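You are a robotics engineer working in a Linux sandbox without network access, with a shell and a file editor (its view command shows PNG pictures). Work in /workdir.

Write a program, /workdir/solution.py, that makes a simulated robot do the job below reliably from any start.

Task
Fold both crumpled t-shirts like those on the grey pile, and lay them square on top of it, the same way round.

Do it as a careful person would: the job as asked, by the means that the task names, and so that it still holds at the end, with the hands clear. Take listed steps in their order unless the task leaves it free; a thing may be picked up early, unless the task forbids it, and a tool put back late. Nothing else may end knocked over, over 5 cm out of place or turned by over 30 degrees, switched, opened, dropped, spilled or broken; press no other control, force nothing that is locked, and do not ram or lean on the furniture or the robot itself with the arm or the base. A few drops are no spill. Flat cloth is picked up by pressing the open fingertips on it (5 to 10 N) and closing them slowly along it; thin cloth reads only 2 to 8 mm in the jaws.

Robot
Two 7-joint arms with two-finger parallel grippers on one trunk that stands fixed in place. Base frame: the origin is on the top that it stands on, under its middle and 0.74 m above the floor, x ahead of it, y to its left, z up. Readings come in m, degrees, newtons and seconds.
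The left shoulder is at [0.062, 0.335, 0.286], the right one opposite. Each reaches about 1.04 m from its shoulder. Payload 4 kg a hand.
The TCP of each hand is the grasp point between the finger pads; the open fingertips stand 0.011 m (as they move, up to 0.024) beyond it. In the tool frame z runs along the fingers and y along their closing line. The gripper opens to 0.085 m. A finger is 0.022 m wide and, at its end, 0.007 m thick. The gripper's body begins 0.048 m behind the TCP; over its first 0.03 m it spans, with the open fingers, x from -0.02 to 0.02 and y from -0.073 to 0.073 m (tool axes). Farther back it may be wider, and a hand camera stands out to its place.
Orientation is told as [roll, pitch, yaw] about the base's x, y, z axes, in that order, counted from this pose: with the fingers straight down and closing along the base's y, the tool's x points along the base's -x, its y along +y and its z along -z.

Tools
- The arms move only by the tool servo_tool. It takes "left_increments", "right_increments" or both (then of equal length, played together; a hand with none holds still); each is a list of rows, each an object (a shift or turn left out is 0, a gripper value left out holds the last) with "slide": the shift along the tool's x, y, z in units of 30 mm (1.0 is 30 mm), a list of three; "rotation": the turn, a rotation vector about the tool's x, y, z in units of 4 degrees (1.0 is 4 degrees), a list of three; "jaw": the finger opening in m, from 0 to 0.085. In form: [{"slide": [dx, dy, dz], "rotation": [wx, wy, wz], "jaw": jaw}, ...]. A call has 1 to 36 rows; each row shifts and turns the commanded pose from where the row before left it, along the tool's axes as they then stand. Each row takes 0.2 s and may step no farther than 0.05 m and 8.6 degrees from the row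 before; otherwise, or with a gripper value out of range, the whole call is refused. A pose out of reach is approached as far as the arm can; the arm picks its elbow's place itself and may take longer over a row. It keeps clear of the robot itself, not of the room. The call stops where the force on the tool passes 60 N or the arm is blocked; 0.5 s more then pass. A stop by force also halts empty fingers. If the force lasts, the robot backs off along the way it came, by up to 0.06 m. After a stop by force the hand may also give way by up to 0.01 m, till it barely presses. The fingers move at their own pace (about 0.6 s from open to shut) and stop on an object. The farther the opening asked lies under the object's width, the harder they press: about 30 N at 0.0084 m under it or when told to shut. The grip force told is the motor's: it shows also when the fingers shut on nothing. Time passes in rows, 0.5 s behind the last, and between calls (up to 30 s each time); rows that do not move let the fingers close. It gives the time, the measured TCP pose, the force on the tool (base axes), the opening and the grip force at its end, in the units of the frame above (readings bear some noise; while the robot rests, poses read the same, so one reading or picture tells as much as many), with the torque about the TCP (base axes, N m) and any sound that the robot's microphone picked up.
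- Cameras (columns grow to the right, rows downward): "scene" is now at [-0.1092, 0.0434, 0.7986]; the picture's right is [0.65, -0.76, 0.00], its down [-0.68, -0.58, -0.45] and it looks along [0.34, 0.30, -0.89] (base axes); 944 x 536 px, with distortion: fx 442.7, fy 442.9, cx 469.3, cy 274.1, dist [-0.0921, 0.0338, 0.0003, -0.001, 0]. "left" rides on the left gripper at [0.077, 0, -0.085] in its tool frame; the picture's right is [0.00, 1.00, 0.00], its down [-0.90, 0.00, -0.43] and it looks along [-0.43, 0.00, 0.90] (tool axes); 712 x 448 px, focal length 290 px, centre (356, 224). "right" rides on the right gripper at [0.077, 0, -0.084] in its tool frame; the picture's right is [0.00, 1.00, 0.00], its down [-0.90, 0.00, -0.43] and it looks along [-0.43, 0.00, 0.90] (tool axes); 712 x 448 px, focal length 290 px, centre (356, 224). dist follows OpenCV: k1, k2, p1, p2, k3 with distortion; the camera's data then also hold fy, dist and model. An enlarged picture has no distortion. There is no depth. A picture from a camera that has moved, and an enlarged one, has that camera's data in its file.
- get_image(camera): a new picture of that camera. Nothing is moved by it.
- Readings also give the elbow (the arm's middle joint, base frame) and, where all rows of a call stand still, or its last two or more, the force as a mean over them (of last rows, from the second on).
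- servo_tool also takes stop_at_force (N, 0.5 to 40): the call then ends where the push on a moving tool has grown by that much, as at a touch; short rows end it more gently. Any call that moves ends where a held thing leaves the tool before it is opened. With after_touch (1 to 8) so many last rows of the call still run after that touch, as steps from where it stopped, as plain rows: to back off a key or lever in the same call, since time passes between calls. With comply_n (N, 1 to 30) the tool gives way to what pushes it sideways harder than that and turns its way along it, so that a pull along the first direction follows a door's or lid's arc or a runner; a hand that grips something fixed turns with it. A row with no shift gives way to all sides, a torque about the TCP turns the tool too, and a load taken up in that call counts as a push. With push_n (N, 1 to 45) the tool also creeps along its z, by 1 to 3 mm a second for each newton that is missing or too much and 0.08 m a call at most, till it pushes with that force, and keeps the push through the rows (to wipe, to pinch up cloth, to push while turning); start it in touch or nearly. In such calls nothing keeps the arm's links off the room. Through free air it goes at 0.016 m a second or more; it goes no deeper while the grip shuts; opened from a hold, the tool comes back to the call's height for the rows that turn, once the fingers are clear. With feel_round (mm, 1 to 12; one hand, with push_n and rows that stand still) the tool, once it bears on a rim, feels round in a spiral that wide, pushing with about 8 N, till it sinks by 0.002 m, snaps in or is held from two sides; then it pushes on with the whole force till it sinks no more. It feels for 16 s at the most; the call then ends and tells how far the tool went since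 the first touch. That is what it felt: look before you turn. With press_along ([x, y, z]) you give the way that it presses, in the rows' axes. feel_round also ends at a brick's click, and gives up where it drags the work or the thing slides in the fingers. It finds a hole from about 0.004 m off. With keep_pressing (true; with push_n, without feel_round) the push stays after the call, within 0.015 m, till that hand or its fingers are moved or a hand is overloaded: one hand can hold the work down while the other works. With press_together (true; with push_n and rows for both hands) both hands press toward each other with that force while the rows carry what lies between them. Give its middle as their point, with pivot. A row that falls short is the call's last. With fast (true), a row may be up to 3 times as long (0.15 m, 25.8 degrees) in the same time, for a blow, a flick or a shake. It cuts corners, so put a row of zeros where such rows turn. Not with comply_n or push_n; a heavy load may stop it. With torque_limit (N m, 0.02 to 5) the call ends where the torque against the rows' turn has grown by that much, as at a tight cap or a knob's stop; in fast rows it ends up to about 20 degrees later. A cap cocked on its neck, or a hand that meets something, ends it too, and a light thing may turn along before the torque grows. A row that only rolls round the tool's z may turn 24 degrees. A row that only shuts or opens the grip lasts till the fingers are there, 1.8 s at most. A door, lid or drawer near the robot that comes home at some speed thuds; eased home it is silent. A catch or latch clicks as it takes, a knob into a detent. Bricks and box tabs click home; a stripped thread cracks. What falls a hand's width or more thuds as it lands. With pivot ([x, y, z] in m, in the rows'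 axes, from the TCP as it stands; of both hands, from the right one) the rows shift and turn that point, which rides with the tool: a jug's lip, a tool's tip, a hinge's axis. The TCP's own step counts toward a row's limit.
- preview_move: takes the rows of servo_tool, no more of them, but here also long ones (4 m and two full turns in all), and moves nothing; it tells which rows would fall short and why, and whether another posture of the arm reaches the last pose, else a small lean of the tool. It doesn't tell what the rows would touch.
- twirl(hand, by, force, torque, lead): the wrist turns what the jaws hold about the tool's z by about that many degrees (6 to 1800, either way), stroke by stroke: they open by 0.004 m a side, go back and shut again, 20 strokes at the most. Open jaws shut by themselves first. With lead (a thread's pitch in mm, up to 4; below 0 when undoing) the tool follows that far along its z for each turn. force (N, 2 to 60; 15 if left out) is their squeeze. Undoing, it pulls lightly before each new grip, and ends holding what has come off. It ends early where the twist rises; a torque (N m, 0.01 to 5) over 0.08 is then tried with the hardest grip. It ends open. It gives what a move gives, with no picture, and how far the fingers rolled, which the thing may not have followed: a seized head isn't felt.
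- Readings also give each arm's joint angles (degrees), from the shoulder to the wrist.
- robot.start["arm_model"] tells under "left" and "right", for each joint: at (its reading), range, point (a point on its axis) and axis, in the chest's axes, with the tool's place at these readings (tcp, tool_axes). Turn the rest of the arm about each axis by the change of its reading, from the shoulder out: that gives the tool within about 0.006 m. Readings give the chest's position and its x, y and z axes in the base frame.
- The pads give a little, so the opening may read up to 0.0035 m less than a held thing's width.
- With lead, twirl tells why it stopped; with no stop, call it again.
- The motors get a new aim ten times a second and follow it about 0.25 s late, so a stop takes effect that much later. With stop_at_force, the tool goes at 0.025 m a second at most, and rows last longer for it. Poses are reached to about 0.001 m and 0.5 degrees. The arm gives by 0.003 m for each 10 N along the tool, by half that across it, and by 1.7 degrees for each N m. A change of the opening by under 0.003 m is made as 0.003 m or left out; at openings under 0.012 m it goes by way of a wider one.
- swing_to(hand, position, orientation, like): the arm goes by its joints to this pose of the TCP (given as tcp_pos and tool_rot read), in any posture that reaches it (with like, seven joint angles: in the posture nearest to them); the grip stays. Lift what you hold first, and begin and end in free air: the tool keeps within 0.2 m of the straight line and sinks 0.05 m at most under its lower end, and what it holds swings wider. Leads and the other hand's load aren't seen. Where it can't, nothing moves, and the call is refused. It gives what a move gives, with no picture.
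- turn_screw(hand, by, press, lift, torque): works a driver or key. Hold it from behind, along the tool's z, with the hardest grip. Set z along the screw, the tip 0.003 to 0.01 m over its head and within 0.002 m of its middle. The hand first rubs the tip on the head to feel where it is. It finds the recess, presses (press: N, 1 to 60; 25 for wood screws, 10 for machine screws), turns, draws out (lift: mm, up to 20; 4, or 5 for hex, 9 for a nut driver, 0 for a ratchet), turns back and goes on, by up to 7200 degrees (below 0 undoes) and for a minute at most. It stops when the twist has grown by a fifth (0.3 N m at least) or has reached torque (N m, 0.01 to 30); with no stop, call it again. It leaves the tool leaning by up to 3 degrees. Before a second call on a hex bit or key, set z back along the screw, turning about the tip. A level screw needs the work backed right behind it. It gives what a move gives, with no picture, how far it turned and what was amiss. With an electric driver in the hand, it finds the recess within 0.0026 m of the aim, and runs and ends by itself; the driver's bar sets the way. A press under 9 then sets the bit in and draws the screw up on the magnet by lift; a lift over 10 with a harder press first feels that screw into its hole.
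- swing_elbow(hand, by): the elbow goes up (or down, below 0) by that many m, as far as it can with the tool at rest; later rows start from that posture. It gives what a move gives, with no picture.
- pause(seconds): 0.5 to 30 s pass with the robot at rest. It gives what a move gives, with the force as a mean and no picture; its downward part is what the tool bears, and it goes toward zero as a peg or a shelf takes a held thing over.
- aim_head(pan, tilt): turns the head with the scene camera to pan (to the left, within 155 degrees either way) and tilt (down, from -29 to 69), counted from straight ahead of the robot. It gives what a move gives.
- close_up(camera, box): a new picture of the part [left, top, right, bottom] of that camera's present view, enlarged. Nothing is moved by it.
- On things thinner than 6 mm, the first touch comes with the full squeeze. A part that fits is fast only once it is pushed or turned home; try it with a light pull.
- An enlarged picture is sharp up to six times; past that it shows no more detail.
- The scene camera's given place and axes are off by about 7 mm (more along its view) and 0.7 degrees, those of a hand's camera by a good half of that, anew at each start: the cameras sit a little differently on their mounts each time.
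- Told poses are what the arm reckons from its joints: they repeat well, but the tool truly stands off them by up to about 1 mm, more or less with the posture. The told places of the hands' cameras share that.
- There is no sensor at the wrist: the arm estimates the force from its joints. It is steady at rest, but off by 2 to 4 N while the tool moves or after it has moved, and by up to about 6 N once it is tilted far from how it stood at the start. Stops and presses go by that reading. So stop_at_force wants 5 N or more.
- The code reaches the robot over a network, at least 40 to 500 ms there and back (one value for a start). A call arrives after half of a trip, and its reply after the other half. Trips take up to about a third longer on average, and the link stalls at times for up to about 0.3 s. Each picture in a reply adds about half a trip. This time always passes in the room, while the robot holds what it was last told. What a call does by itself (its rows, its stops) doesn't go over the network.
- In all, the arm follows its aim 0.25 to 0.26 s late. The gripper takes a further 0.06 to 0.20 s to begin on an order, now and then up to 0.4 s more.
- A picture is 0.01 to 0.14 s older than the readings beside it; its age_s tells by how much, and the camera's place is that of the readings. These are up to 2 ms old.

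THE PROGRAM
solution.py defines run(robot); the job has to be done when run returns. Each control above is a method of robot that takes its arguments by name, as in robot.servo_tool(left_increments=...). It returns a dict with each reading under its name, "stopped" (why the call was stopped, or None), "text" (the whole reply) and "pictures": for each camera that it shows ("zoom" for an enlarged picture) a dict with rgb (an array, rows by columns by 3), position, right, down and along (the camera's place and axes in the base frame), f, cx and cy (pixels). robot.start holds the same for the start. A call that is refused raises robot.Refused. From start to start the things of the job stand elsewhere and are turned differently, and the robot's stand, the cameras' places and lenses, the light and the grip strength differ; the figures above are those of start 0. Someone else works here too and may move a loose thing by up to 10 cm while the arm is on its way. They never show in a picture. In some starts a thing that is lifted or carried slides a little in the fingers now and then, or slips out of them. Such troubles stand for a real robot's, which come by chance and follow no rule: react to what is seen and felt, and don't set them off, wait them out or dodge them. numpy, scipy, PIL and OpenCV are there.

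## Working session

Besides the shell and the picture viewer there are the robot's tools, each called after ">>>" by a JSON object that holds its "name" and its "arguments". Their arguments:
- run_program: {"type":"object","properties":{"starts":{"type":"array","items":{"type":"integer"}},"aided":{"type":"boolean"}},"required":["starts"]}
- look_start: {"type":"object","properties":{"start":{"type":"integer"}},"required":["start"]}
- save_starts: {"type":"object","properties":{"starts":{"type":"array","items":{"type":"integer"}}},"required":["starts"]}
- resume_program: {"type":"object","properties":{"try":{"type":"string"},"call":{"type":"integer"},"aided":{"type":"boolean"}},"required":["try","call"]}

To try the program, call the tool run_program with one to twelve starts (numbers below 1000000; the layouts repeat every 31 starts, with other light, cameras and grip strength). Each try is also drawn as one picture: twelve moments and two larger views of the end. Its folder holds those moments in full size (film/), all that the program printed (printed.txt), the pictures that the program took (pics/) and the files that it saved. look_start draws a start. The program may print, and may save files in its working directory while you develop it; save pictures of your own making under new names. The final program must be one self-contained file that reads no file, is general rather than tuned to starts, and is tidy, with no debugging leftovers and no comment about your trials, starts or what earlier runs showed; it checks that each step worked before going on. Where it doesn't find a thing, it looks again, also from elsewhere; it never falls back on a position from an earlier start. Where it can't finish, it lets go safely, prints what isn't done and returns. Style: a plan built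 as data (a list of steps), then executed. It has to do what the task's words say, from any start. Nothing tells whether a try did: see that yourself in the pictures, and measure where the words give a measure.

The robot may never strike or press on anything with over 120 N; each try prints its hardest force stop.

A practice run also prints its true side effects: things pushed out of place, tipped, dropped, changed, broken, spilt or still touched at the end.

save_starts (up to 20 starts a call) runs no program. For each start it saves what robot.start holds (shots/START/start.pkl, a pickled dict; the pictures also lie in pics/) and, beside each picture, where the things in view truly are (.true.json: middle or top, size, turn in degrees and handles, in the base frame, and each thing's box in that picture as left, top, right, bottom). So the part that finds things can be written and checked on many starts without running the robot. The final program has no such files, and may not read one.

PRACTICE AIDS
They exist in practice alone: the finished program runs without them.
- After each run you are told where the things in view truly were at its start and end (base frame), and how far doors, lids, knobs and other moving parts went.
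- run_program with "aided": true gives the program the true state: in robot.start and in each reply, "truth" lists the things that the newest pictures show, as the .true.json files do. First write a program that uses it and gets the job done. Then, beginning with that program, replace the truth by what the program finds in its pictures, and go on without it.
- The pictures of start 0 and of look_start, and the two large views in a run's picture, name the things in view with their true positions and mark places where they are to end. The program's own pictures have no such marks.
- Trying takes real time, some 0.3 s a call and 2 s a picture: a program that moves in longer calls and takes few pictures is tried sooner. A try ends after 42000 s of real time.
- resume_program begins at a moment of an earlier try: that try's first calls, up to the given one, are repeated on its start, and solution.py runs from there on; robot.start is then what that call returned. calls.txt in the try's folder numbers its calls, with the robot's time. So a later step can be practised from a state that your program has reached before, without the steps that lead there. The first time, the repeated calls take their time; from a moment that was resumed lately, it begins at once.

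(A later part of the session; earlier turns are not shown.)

View /workdir/dev/a.png

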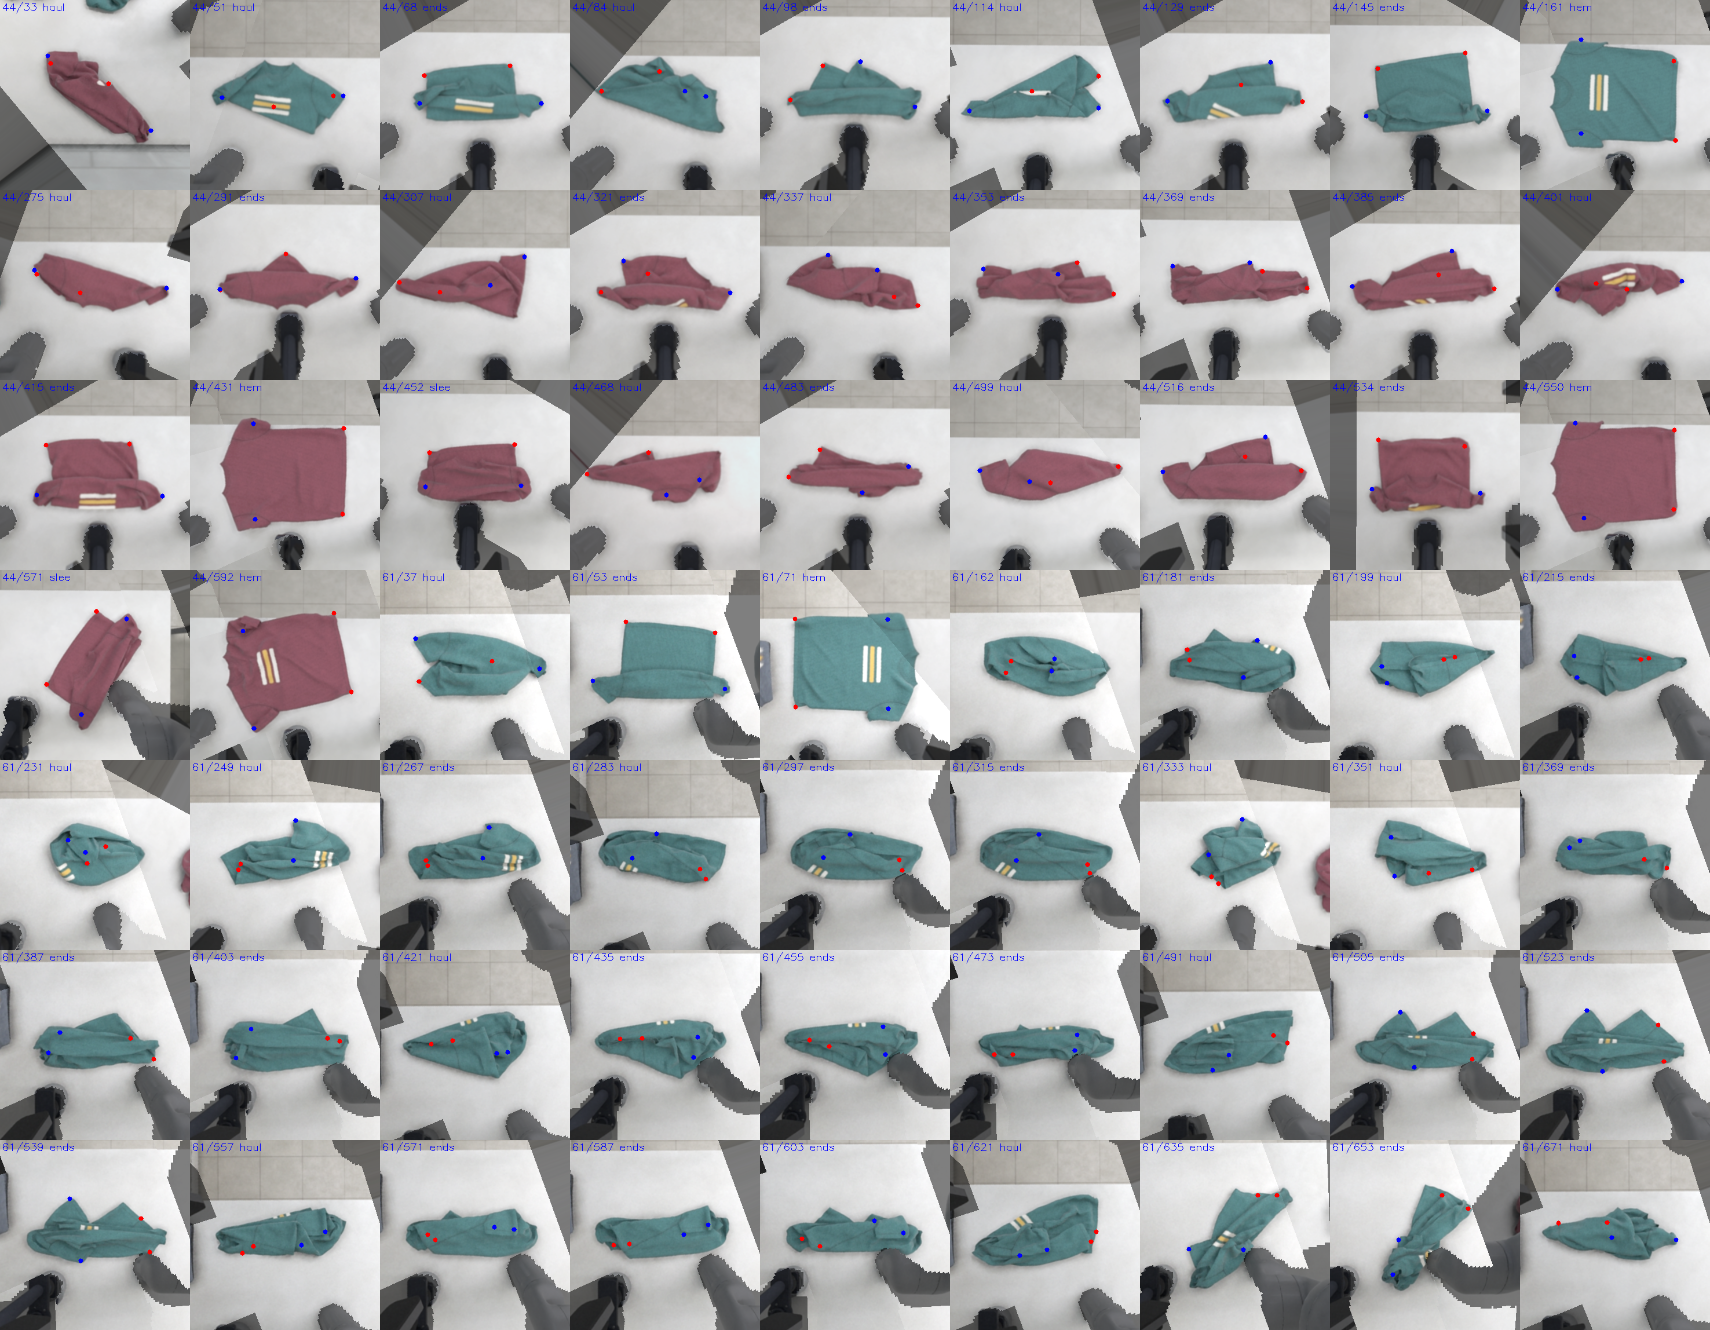

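```bash
cd /workdir && ls && wc -l src/*.py && cat src/10_arms.py src/20_sight.py
```

```text
dev
pics
runs
shots
solution.py
src
start0
  430 src/10_arms.py
  185 src/20_sight.py
  218 src/25_shirt.py
  144 src/30_moves.py
  143 src/35_eyes.py
  183 src/40_places.py
  411 src/50_job.py
 1714 total
import itertools
from dataclasses import dataclass, field, replace

import cv2
import numpy as np
from scipy import ndimage
from scipy.spatial import cKDTree
from scipy.spatial.transform import Rotation

HANDS = ("left", "right")
UP = np.array([0.0, 0.0, 1.0])


class Setback(Exception):
    """A step did not work out; the things have to be looked at again."""


def other(hand):
    return HANDS[1 - HANDS.index(hand)]


def norm(v):
    return np.linalg.norm(v, axis=-1)


def unit(v):
    return np.asarray(v, float) / (norm(v)[..., None] + 1e-12)


def heading(degrees):
    return np.stack([np.cos(np.radians(degrees)), np.sin(np.radians(degrees))], -1)


def bearing(v):
    v = np.asarray(v)
    return np.degrees(np.arctan2(v[..., 1], v[..., 0]))


def wrap(degrees, period=360.0):
    return (degrees + period / 2) % period - period / 2


def left_of(v):
    return np.stack([-v[..., 1], v[..., 0]], -1)


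def at(xy, z):
    return np.array([xy[0], xy[1], z])


def excess(x):
    return np.maximum(x, 0.0)


def grid(low, high, step):
    return np.stack(np.meshgrid(*map(np.arange, low, high, (step, step))), -1).reshape(-1, 2)


def first(item):
    return item[0]


# ------------------------------------------------------------------ arm geometry

FINGERS_DOWN = np.diag([-1.0, 1.0, -1.0])
SHOULDER = {"left": np.array([0.06, 0.33, 0.286]), "right": np.array([0.06, -0.33, 0.286])}
UPPER_ARM, FOREARM, WRIST_TO_TIP = 0.421, 0.314, 0.333
TCP_TO_TIP = 0.0235  # with the fingers nearly shut

# Balls that wrap the hand (tool axes, from the fingertips), the arm and the head's post.
HAND_BALLS = np.array([[0, 0, -0.015, 0.022], [0, -0.035, -0.08, 0.036], [0, 0.035, -0.08, 0.036],
                       [0.077, 0, -0.11, 0.022], [0, 0, -0.12, 0.045], [0.02, 0, -0.19, 0.063],
                       [0, 0, -0.265, 0.05], [0, 0, -0.333, 0.055]])
ARM_RADII = np.r_[HAND_BALLS[:, 3], 0.05, 0.05, 0.055, 0.075, 0.055, 0.05, 0.05, 0.07, 0.05, 0.05]
POST_BALLS = np.array([[0, 0, 0.03, 0.048], [0.03, 0, 0.1, 0.045], [-0.03, 0, 0.1, 0.05]]
                      + [[0.005 - 0.2 * z, 0, z, 0.035] for z in np.arange(0.17, 0.8, 0.07)]
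                      + [[-0.12, 0, 0.82, 0.08]])
STAND_BALLS = np.array([[*SHOULDER[hand][:2], z, 0.05] for hand in HANDS for z in (0.02, 0.085, 0.15, 0.215, 0.28)])


def tool_axes(closing, lean):
    """Tool axes for a closing line's bearing and the wrist's lean (a level vector, degrees)."""
    lean = np.asarray(lean, float)
    line = heading(np.broadcast_to(closing, lean.shape[:-1]))
    upright = np.zeros(lean.shape[:-1] + (3, 3))
    upright[..., :2, 0], upright[..., :2, 1], upright[..., 2, 2] = left_of(line), line, -1
    turn = np.concatenate([left_of(lean), np.zeros_like(lean[..., :1])], -1).reshape(-1, 3)
    return Rotation.from_rotvec(turn, degrees=True).as_matrix().reshape(upright.shape) @ upright


def posture(hand, tip, axes):
    """Elbow-up joint angles, the wrist's distance from the shoulder and the arm's balls."""
    shoulder = SHOULDER[hand]
    wrist = tip - WRIST_TO_TIP * axes[..., 2]
    span = wrist - shoulder
    reach, out = norm(span), unit(span * [1, 1, 0])
    bend = np.arccos(np.clip((reach ** 2 - UPPER_ARM ** 2 - FOREARM ** 2)
                             / (2 * UPPER_ARM * FOREARM), -0.99, 0.99))
    pitch = (np.arctan2(norm(span[..., :2]), span[..., 2])
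             - np.arctan2(FOREARM * np.sin(bend), UPPER_ARM + FOREARM * np.cos(bend)))

    def pitched(angle):
        return out * np.sin(angle)[..., None] + UP * np.cos(angle)[..., None]

    elbow = shoulder + UPPER_ARM * pitched(pitch)
    forearm = np.stack([pitched(pitch + bend + np.pi / 2), np.cross(UP, out), pitched(pitch + bend)], -2)
    m = forearm @ (axes * [-1, -1, 1])
    twist = np.arctan2(m[..., 1, 2], m[..., 0, 2])
    roll = np.arctan2(m[..., 1, 0] - m[..., 0, 1], m[..., 0, 0] + m[..., 1, 1]) - twist
    sign = 1 if hand == "left" else -1
    joints = np.degrees(np.stack([-sign * np.arctan2(out[..., 1], out[..., 0]), pitch, 0 * pitch, bend,
                                  sign * twist, np.arccos(np.clip(m[..., 2, 2], -1, 1)), sign * roll], -1))
    links = ([wrist + (elbow - wrist) * t for t in (0.25, 0.5, 0.75, 1)]
             + [elbow + (shoulder - elbow) * t for t in (0.25, 0.5, 0.75, 1)]
             + [0 * elbow + at(shoulder, z) for z in (0.16, 0.05)])
    balls = np.concatenate([tip[..., None, :] + HAND_BALLS[:, :3] @ np.swapaxes(axes, -1, -2),
                            np.stack(links, -2)], -2)
    return wrap(joints), reach, balls


def parked_pose(hand):
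    """A pose out of the way, ahead of the shoulder."""
    return at(SHOULDER[hand][:2] + (0.44, 0), 0.3), tool_axes(-90, np.zeros(2))


def parked_balls(hand):
    return np.c_[posture(hand, *parked_pose(hand))[2], ARM_RADII]


def gaps(balls, radii, others, other_radii):
    """For each ball, its clearance from the nearest of the others."""
    square = ((balls ** 2).sum(-1)[..., :, None] + (others ** 2).sum(-1)[..., None, :]
              - 2 * balls @ np.swapaxes(others, -1, -2))
    return (np.sqrt(excess(square)) - other_radii).min(-1) - radii


@dataclass
class Room:
    """What the arms keep clear of: walls as (outward normal, offset), and balls."""
    walls: list = field(default_factory=list)
    balls: np.ndarray = field(default_factory=lambda: np.zeros((0, 4)))

    def plus(self, balls):
        return Room(self.walls, np.vstack([self.balls, balls]))


def strain(hand, tip, axes, room):
    """How near a pose comes to the arm's limits (0 at ease, 1 at the limit), with its posture."""
    joints, reach, balls = posture(hand, tip, axes)
    fixed = np.vstack([POST_BALLS, STAND_BALLS, room.balls])
    limits = np.stack([(reach - 0.69) / 0.038, (0.285 - reach) / 0.03, (np.abs(joints[..., 0]) - 150) / 20,
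                       -joints[..., 1] / 22, (np.abs(joints[..., 4]) - 60) / 60, (joints[..., 5] - 104) / 12,
                       (0.24 - norm(balls[..., 7, :2] - SHOULDER[hand][:2])) / 0.07,
                       (0.07 - balls[..., 3, 2]) / 0.025], -1)
    parts = [limits, (0.03 - gaps(balls[..., :13, :], ARM_RADII[:13], fixed[:, :3], fixed[:, 3])) / 0.03]
    parts += [(0.05 - (offset - balls[..., :13, :2] @ outward - ARM_RADII[:13])) / 0.04
              for outward, offset in room.walls]
    return excess(np.concatenate(parts, -1)), joints, balls


@dataclass
class Key:
    """A place that the fingertips pass on their way."""
    tip: np.ndarray
    closing: float             # bearing of the line along which the fingers close
    level: float = 0.0         # how much it matters that both fingertips are at one height
    speed: float = 0.2         # of the move that leads here
    lean: np.ndarray = field(default_factory=lambda: np.zeros(2))
    firm: float = 0.0          # how much it matters that the lean stays as given
    arch: float = 0.0          # if given, by how much the two hands are to lean apart

    @property
    def axes(self):
        return tool_axes(self.closing, self.lean)

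    def moved(self, shift, **changes):
        return replace(self, tip=self.tip + shift, **changes)


@dataclass
class Fit:
    """Paths of the hands with their cost and their worst strain."""
    cost: float
    worst: float
    paths: dict

    @property
    def feasible(self):
        return self.worst <= 1


def with_midpoints(values, axis=0):
    values = np.moveaxis(np.asarray(values, float), axis, 0)
    dense = np.repeat(values, 2, 0)
    return np.moveaxis((dense[:-1] + dense[1:]) / 2, 0, axis)


def fit_leans(paths, room, rounds=12, guess=None):
    """Leans the hands along their paths so that the arms reach and stay apart; the guess is an earlier fit."""
    hands = list(paths)
    if len(hands) == 1:
        room = room.plus(parked_balls(other(hands[0])))
    tips, closing, wanted, level, firm, arch = (
        np.array([[getattr(key, name) for key in paths[h]] for h in hands], float)
        for name in ("tip", "closing", "lean", "level", "firm", "arch"))
    steps = norm(np.diff(tips, axis=1))[..., None]

    def residuals(leans):
        dense = with_midpoints(leans, 2)
        strains, arms, rolls = [], [], []
        for i, hand in enumerate(hands):
            axes = tool_axes(with_midpoints(closing[i]), dense[:, i])
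            near, joints, balls = strain(hand, with_midpoints(tips[i]) + 0 * axes[..., 0], axes, room)
            strains += [near, excess(norm(dense[:, i]) - 50)[..., None] / 20]
            arms.append(balls)
            rolls.append(np.abs(np.unwrap(joints[0, :, 6], period=360)).max())
        if len(hands) == 2:
            strains.append(excess(0.033 - gaps(arms[0], ARM_RADII, arms[1], ARM_RADII)) / 0.027)
        strains = np.concatenate(strains, -1)
        parts = [strains, (leans - wanted) * (1 / 50 + firm[..., None] / 3),
                 (leans * heading(closing)).sum(-1) * level / 5, np.diff(leans, axis=2) / (3 + 200 * steps)]
        apart = ((leans[:, 0] - leans[:, -1]) * unit(tips[0, :, :2] - tips[-1, :, :2])).sum(-1)
        parts.append((apart - arch[0]) * (arch[0] > 0) / 6)
        return np.hstack([p.reshape(len(leans), -1) for p in parts]), strains[0].max(), np.array(rolls)

    out = tips[..., :2] - np.array([SHOULDER[h][:2] for h in hands])[:, None]
    leans = wanted + unit(out) * (np.clip((0.45 - norm(out)) * 100, -30, 30) * (firm == 0))[..., None]
    if guess:
        leans = np.array([[key.lean for key in guess.paths[h]] for h in hands])
    probes = np.vstack([np.zeros(leans.size), 0.2 * np.eye(leans.size)]).reshape((-1,) + leans.shape)
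    for _ in range(rounds):
        r = residuals(leans + probes)[0]
        step = -np.linalg.lstsq((r[1:] - r[0]).T / 0.2, r[0], rcond=None)[0].reshape(leans.shape)
        tries = np.array([leans + np.clip(step, -20, 20) * s for s in (0, 0.1, 0.4, 1)])
        costs = (residuals(tries)[0] ** 2).sum(1)
        leans = tries[costs.argmin()]
        if costs.min() > 0.98 * costs[0]:
            break
    r, worst, rolls = residuals(leans[None])
    rolled = excess(rolls - 130) / 38
    fitted = {h: [replace(key, lean=lean) for key, lean in zip(paths[h], leans[i])] for i, h in enumerate(hands)}
    worst = max(worst, rolled.max())
    return Fit((r ** 2).sum() + (2 * rolled ** 2 + rolls / 1000 + 1000 * excess(rolled - 1)).sum()
               + 100 * excess(worst - 1) * (rounds > 0), worst, fitted)


def feasible_fits(ways, room, extra_cost=0.0):
    """Those ways (hand: keys) to make a move that the arms can follow, each hand its easier way round."""
    fits = []
    for paths in ways:
        flipped = [{hand: [replace(key, closing=key.closing + flip) for key in keys]
                    for (hand, keys), flip in zip(paths.items(), flips)}
                   for flips in itertools.product((0, 180), repeat=len(paths))]
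        fit = None
        for rounds in (2, 10):
            option = min(flipped, key=lambda option: fit_leans(option, room, 0, fit).cost)
            fit = fit_leans(option, room, rounds, fit)
        if fit.feasible:
            fits.append(replace(fit, cost=fit.cost + extra_cost))
    return sorted(fits, key=lambda fit: fit.cost)


def easiest(options, room, count=40):
    """The feasible fits of the cheapest options (cost, ways), the easiest first."""
    fits = []
    for cost, ways in sorted(options, key=lambda option: option[0])[:count]:
        if cost == np.inf or len(fits) >= 3 and cost > fits[0].cost:
            break
        fits = sorted(fits + feasible_fits(ways, room, cost), key=lambda fit: fit.cost)
    return fits


# ------------------------------------------------------------------ moving

ROW_SECONDS, ROW_DEGREES, ROWS_PER_CALL = 0.2, 8.0, 36
THINNEST_GRIP, THICKEST_GRIP, LET_GO, WIDE_OPEN = 0.0007, 0.02, 0.026, 0.085


class Arms:
    """Moves the hands and keeps their commanded poses and the latest readings."""

    def __init__(self, robot):
        self.robot = robot
        self.readings = dict(robot.start)
        self.aim = {hand: self.measured(hand) for hand in HANDS}

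    def call(self, control, **arguments):
        try:
            reply = getattr(self.robot, control)(**arguments)
        except self.robot.Refused as refusal:
            raise Setback(f"the robot refused a move: {refusal}") from refusal
        self.readings.update(reply)
        return reply

    def measured(self, hand):
        axes = Rotation.from_euler("xyz", self.readings[hand + "_tool_rot"], degrees=True).as_matrix()
        axes = axes @ FINGERS_DOWN
        return self.readings[hand + "_tcp_pos"] + TCP_TO_TIP * axes[:, 2], axes

    def tip(self, hand):
        return self.aim[hand][0]

    def opening(self, hand):
        return self.readings[hand + "_width"]

    def holds(self, hand):
        return THINNEST_GRIP < self.opening(hand) < THICKEST_GRIP

    def key(self, hand):
        """The hand's commanded pose as a key."""
        tip, axes = self.aim[hand]
        lean = -unit(axes[:2, 2]) * np.degrees(np.arccos(min(-axes[2, 2], 1)))
        upright = tool_axes(90, lean).T @ axes
        return Key(tip, bearing(FINGERS_DOWN @ upright[:, 1]), lean=lean, firm=1)

    @staticmethod
    def rows(start, poses):
        """Rows of increments that lead from a pose through poses (fingertip, axes, opening or None)."""
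        (tip, axes), rows = start, []
        for next_tip, next_axes, jaw in poses:
            shift = next_tip - tip - TCP_TO_TIP * (next_axes[:, 2] - axes[:, 2])
            turn = Rotation.from_matrix(axes.T @ next_axes).as_rotvec(degrees=True)
            rows.append({"slide": (axes.T @ shift / 0.03).tolist(), "rotation": (turn / 4).tolist()})
            if jaw is not None:
                rows[-1]["jaw"] = float(jaw)
            tip, axes = next_tip, next_axes
        return rows

    def play(self, poses, **options):
        """Plays one pose a row for each hand given; raises Setback where the arms fall short."""
        for first in range(0, len(next(iter(poses.values()))), ROWS_PER_CALL):
            part = {h: p[first:first + ROWS_PER_CALL] for h, p in poses.items()}
            reply = self.call("servo_tool", **options,
                              **{h + "_increments": self.rows(self.aim[h], p) for h, p in part.items()})
            if reply["stopped"] or "out of reach" in reply["text"]:
                self.aim.update({h: self.measured(h) for h in part})
                raise Setback(reply["stopped"] or "a pose was out of reach")
            self.aim.update({h: p[-1][:2] for h, p in part.items()})

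    def poses_along(self, paths):
        """Cuts the hands' paths of keys into poses a row apart."""
        poses = {hand: [(*self.aim[hand], None)] for hand in paths}
        for keys in zip(*paths.values()):
            legs, count = {}, 1
            for hand, key in zip(paths, keys):
                tip, axes, _ = poses[hand][-1]
                turn = Rotation.from_matrix(axes.T @ key.axes).as_rotvec()
                legs[hand] = tip, axes, key.tip - tip, turn
                length = norm(key.tip - tip) + TCP_TO_TIP * norm(turn)
                count = max(count, length / (key.speed * ROW_SECONDS), np.degrees(norm(turn)) / ROW_DEGREES)
            for hand, (tip, axes, shift, turn) in legs.items():
                poses[hand] += [(tip + shift * t, axes @ Rotation.from_rotvec(turn * t).as_matrix(), None)
                                for t in np.linspace(0, 1, int(np.ceil(count)) + 1)[1:]]
        return {hand: p[1:] for hand, p in poses.items()}

    def follow(self, paths, **options):
        self.play(self.poses_along(paths), **options)

    def can_follow(self, paths):
        rows = {h + "_increments": self.rows(self.aim[h], [(k.tip, k.axes, None) for k in keys])
                for h, keys in paths.items()}
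        return "fall short" not in self.call("preview_move", **rows)["text"]

    def swing(self, hand, tip, axes):
        """Takes an empty hand through free air to a pose, elbow up; tells whether it got there."""
        orientation = Rotation.from_matrix(axes @ FINGERS_DOWN).as_euler("xyz", degrees=True)
        try:
            reply = self.call("swing_to", hand=hand, position=(tip - TCP_TO_TIP * axes[:, 2]).tolist(),
                              orientation=orientation.tolist(), like=posture(hand, tip, axes)[0].tolist())
        except Setback:
            return False
        arrived = not reply["stopped"] and norm(self.measured(hand)[0] - tip) < 0.004
        self.aim[hand] = (tip, axes) if arrived else self.measured(hand)
        return arrived

    def raise_elbow(self, hand):
        """Brings back an elbow that has drifted sideways on a long way."""
        if abs(self.readings[hand + "_joint angles"][2]) > 30:
            self.swing(hand, *self.aim[hand])

    def set_jaws(self, hands, opening):
        if any(abs(self.opening(hand) - opening) > 0.003 for hand in hands):
            self.play({hand: [(*self.aim[hand], opening)] for hand in hands})

    def park(self, hand):
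        """Takes a hand out of the way, after the other one where that blocks it."""
        def parked(hand):
            tip, axes = parked_pose(hand)
            return norm(self.tip(hand) - tip) < 0.005 or self.swing(hand, tip, axes)

        return parked(hand) or parked(other(hand)) and parked(hand)

    def go_to_start(self, fits, opening):
        """Takes the hands to the start of the first fit that the robot can follow; gives its paths."""
        for fit in fits[:4]:
            for hand in HANDS:
                self.park(hand)
            self.set_jaws(fit.paths, opening)
            starts = [(hand, keys[0].tip, keys[0].axes) for hand, keys in fit.paths.items()]
            blocked = [start for start in starts if not self.swing(*start)]
            if all(self.swing(*start) for start in blocked) and self.can_follow(fit.paths):
                return fit.paths
        raise Setback("the arms find no way to make the move")

    def touch_down(self, hand, depth):
        """Lowers a hand till it meets something."""
        try:
            self.follow({hand: [self.key(hand).moved(-depth * UP, speed=0.012)]}, stop_at_force=5)
        except Setback:
            return
        raise Setback("the fingers met nothing")

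    def pinch(self, keys, opening):
        """Presses the open fingertips on the cloth and closes them slowly along it; tells whether all hold it."""
        self.follow({hand: [key.moved(0.03 * UP)] for hand, key in keys.items()})
        rows = [(0.015, 1), (0.006, 1), (0, 1), (0.0002, 1), (0.0004, 0.75), (0.0006, 0.5), (0.0008, 0.3),
                (0.001, 0), (0.0012, 0), (0.0014, 0), (0.0016, 0), (0.004, 0), (0.012, 0), (0.025, 0)]
        self.play({hand: [(key.tip + UP * (rise + 0.011 * abs(key.axes[2, 0])), key.axes, opening * share)
                          for rise, share in rows] for hand, key in keys.items()})
        return all(self.holds(hand) for hand in keys)

    def release(self, keys, cloth, sweep=0.012):
        """Opens the fingers a little and draws them along their closing line, away from the cloth's middle."""
        rows = [(0.0003, 0), (0.0006, 0), (0.001, 0), (0.0015, 0.3), (0.002, 0.6), (0.015, 1), (0.05, 1)]
        poses = {}
        for hand, key in keys.items():
            line = heading(key.closing)
            away = line * np.copysign(sweep, line @ (key.tip[:2] - cloth))
            poses[hand] = [(key.tip + at(away * share, rise), key.axes, LET_GO) for rise, share in rows]
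        self.play(poses)


# ------------------------------------------------------------------ pictures

TABLE_SIZE = np.array([0.8, 1.6])


def robot_balls(arms, but=None):
    """Balls (x, y, z, radius) that wrap the robot as it stands, but for one hand."""
    balls = [POST_BALLS[:-2] * [1, 1, 1, 0.9], STAND_BALLS]
    for hand in HANDS:
        tip, axes = arms.measured(hand)
        elbow = np.array(arms.readings[hand + "_elbow"])
        links = np.vstack([np.linspace(SHOULDER[hand], elbow, 14),
                           np.linspace(elbow, tip - WRIST_TO_TIP * axes[:, 2], 10)])
        balls.append(np.c_[links, np.full(len(links), 0.07)])
        if hand != but:
            balls.append(np.c_[tip + HAND_BALLS[:, :3] @ axes.T, np.full(len(HAND_BALLS), 0.075)])
    return np.vstack(balls)


class View:
    """A picture with its camera, and the part of it that the robot leaves free."""

    def __init__(self, picture, camera, arms, table=None, offset=(0, 0, 0)):
        self.rgb, self.table = np.ascontiguousarray(picture["rgb"]), table
        self.axes = np.array([picture[name] for name in ("right", "down", "along")])
        self.place = picture["position"] + offset @ self.axes
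        self.lens = np.array([[picture["f"], 0, picture["cx"]],
                              [0, picture.get("fy", picture["f"]), picture["cy"]], [0, 0, 1]])
        self.distortion = np.array(picture.get("dist", np.zeros(5)), float)
        self.free = np.ones(self.rgb.shape[:2], np.uint8)
        rows, columns = np.indices(self.free.shape)
        rays = self.rays(np.stack([columns, rows], -1)[2::4, 2::4])
        balls = robot_balls(arms, but=camera)
        offsets = balls[:, :3] - self.place
        hidden = (rays @ offsets.T > np.sqrt(excess(norm(offsets) ** 2 - balls[:, 3] ** 2))).any(-1)
        self.free[hidden[rows // 4, columns // 4]] = 0
        if camera in HANDS:
            across, down = (columns - picture["cx"]) / picture["f"], (rows - picture["cy"]) / picture["f"]
            gap = arms.opening(camera) * 4 - 0.05
            self.free[(down > 0.16 + 0.5 * excess(np.abs(across) - 0.55)) & (np.abs(across) > gap)] = 0
            self.free[down > 0.58] = 0

    def rays(self, pixels):
        flat = cv2.undistortPoints(np.float64(pixels).reshape(-1, 1, 2), self.lens, self.distortion)[:, 0]
        return unit(np.c_[flat, np.ones(len(flat))] @ self.axes).reshape(np.shape(pixels)[:-1] + (3,))

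    def chart(self, centre, half, cell, z=0.0, covered=None):
        """The level plane at height z as seen from straight above; 'covered' tells where cloth is expected."""
        steps = np.arange(-half, half, cell)
        places = np.stack(np.meshgrid(steps, steps), -1) + centre
        local = (np.dstack([places, np.full(places.shape[:2], z)]) - self.place) @ self.axes.T
        flat = local[..., :2] / np.maximum(local[..., 2:], 1e-3)
        square = np.minimum((flat ** 2).sum(-1, keepdims=True), 4)
        flat = flat * (1 + self.distortion[0] * square + self.distortion[1] * square ** 2)
        pixels = np.float32(flat * self.lens.diagonal()[:2] + self.lens[:2, 2])
        rgb = cv2.remap(self.rgb, pixels, None, cv2.INTER_LINEAR, borderMode=cv2.BORDER_REPLICATE)
        seen = cv2.remap(self.free, pixels, None, cv2.INTER_NEAREST) > 0
        bare = seen & (self.table.margin(places) > 0) if self.table else seen
        return Chart(places, rgb, seen, bare & ~covered(places) if covered else bare)


class Chart:
    """A map of colours, told as lightness and tint against the bare table."""

    def __init__(self, places, rgb, seen, bare):
        self.places, self.seen = places, seen
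        self.corner, self.cell = places[0, 0], places[0, 1, 0] - places[0, 0, 0]
        tone = np.log(cv2.GaussianBlur(np.float32(rgb), (0, 0), 0.8) + 8)
        if bare.any():
            known = tone[bare]
            tone -= np.median(known[known.sum(1) >= np.percentile(known.sum(1), 70)], axis=0)
        self.light, self.tint = tone.mean(-1), tone[..., ::2] - tone[..., 1:2]
        self.stripe = seen & (self.tint[..., 1] < -0.36) & (self.light > -0.9)

    def fill_from(self, chart):
        """Takes over from another chart of the same places what this one has not seen."""
        gap = ~self.seen
        for name in ("light", "tint", "stripe", "seen"):
            getattr(self, name)[gap] = getattr(chart, name)[gap]

    def cells(self, points):
        return (np.asarray(points) - self.corner) / self.cell

    def sample(self, image, points):
        return ndimage.map_coordinates(np.float32(image), np.moveaxis(self.cells(points), -1, 0)[::-1],
                                       order=1, mode="nearest")

    def cloth(self, tint):
        """Where cloth of that tint shows; grey cloth where the tint is None."""
        dark = self.seen & (self.light < -0.38)
        if tint is None:
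            return dark & (norm(self.tint) < 0.3) & (self.tint[..., 1] - self.tint[..., 0] > 0.06)
        return dark & (self.tint @ unit(tint) > np.maximum(0.42 * norm(tint), 0.85 * norm(self.tint)))

    def patches(self, mask, least=0.008):
        """The connected patches of a mask with their holes filled, the largest first."""
        labels, _ = ndimage.label(ndimage.binary_fill_holes(ndimage.binary_opening(mask)))
        areas = np.bincount(labels.ravel())[1:] * self.cell ** 2
        return [labels == i + 1 for i in np.argsort(-areas) if areas[i] > least]

    def outline(self, patch, step=0.004):
        """Evenly spaced points round a patch, anticlockwise."""
        ring = max(cv2.findContours(np.uint8(patch), cv2.RETR_EXTERNAL, cv2.CHAIN_APPROX_NONE)[0], key=len)
        ring = ndimage.gaussian_filter1d(np.float64(ring[::-1, 0]), 1, axis=0, mode="wrap")
        return resampled(self.corner + ring * self.cell, step)


def resampled(ring, step):
    ring = np.vstack([ring, ring[:1]])
    along = np.r_[0, np.cumsum(norm(np.diff(ring, axis=0)))]
    return np.stack([np.interp(np.arange(0, along[-1], step), along, ring[:, i]) for i in (0, 1)], -1)


@dataclass
class Table:
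    """The top's four edges as outward normals and offsets, the one that the robot faces first."""
    normals: np.ndarray
    offsets: np.ndarray

    def margin(self, points):
        """How far points lie within the edges."""
        return (self.offsets - np.asarray(points) @ self.normals.T).min(-1)

    def refine(self, chart):
        """Corrects the front edge by a closer view of it."""
        near = [(np.array(middle) @ self.normals[0], length) for angle, length, *middle in straight_edges(chart)
                if abs(wrap(angle - bearing(self.normals[0]))) < 3]
        near = [(offset, length) for offset, length in near if abs(offset - self.offsets[0]) < 0.04]
        if near:
            self.offsets[0] = max(near, key=lambda edge: edge[1])[0]

    @property
    def walls(self):
        """Planes that the arms stay behind: a wall may stand at any edge but the front one."""
        return [(normal, max(offset + 0.03, (STAND_BALLS[:, :2] @ normal).max() + 0.14))
                for normal, offset in zip(self.normals[1:], self.offsets[1:])]


def straight_edges(chart):
    """Sharp straight edges where the bare top ends, as (outward bearing, length in sight, x, y)."""
    lines = cv2.createLineSegmentDetector().detect(np.uint8(np.clip(220 + 300 * chart.light, 0, 255)))[0]
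    for ends in [] if lines is None else chart.corner + lines.reshape(-1, 2, 2) * chart.cell:
        if norm(ends[1] - ends[0]) > 0.1:
            outward = left_of(unit(ends[1] - ends[0]))
            outward *= np.sign(outward @ ends[0])
            inside, outside = (np.linspace(*ends, 40) + side * 0.008 * outward for side in (-1, 1))
            inner, outer = chart.sample(chart.light, [inside, outside])
            sharp = (inner > -0.42) & (inner - outer > 0.06) & (chart.sample(chart.seen, outside) > 0.5)
            if (length := norm(ends[1] - ends[0]) * sharp.mean()) > 0.1:
                yield bearing(outward), length, *ends.mean(0)


def find_table(charts):
    """Fits the top's rectangle round the robot to the straight edges in sight."""
    segments = np.array([edge for chart in charts for edge in straight_edges(chart)]).reshape(-1, 4)
    if len(segments) < 3:
        raise Setback("the table's edges are not in sight")
    angles, lengths, middles = segments[:, 0], segments[:, 1], segments[:, 2:]
    apart = wrap(angles - angles[:, None], 90)
    votes = (np.abs(apart) < 2.5) * lengths ** 2
    best = votes.sum(1).argmax()
    square = angles[best] + np.average(apart[best], weights=votes[best])
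    near = grid((0.1, 0.1), TABLE_SIZE - 0.1, 0.005)
    offsets, fits = np.c_[near, TABLE_SIZE - near], []
    for front in wrap(np.array([square, square + 90]), 180):
        normals = heading(front + np.arange(4) * 90)
        sides = (heading(angles) @ normals.T).argmax(1)
        support = np.zeros(offsets.shape)
        for side, length, reaches in zip(sides, lengths * (votes[best] > 0), middles @ normals.T):
            support[:, side] += (length * np.exp(-((reaches[side] - offsets[:, side]) / 0.025) ** 2)
                                 * (reaches < offsets + 0.04).all(1))
        scores = np.sqrt(support).sum(1)
        fits.append((scores.max(), Table(normals, offsets[scores.argmax()].copy())))
    return max(fits, key=first)[1]


def find_things(chart, table):
    """The garments on the table: (tint, or None for the grey pile; middle; area in sight)."""
    on_table = table.margin(chart.places) > 0
    coloured = chart.seen & (chart.light < -0.5) & (norm(chart.tint) > 0.28) & (chart.tint[..., 1] > -0.2)
    things = [(np.median(chart.tint[patch], axis=0), patch) for patch in chart.patches(coloured & on_table, 0.004)]
    things += [(None, patch) for patch in chart.patches(chart.cloth(None) & on_table, 0.006)]
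    return [(tint, chart.places[patch].mean(0), patch.sum() * chart.cell ** 2) for tint, patch in things]
```

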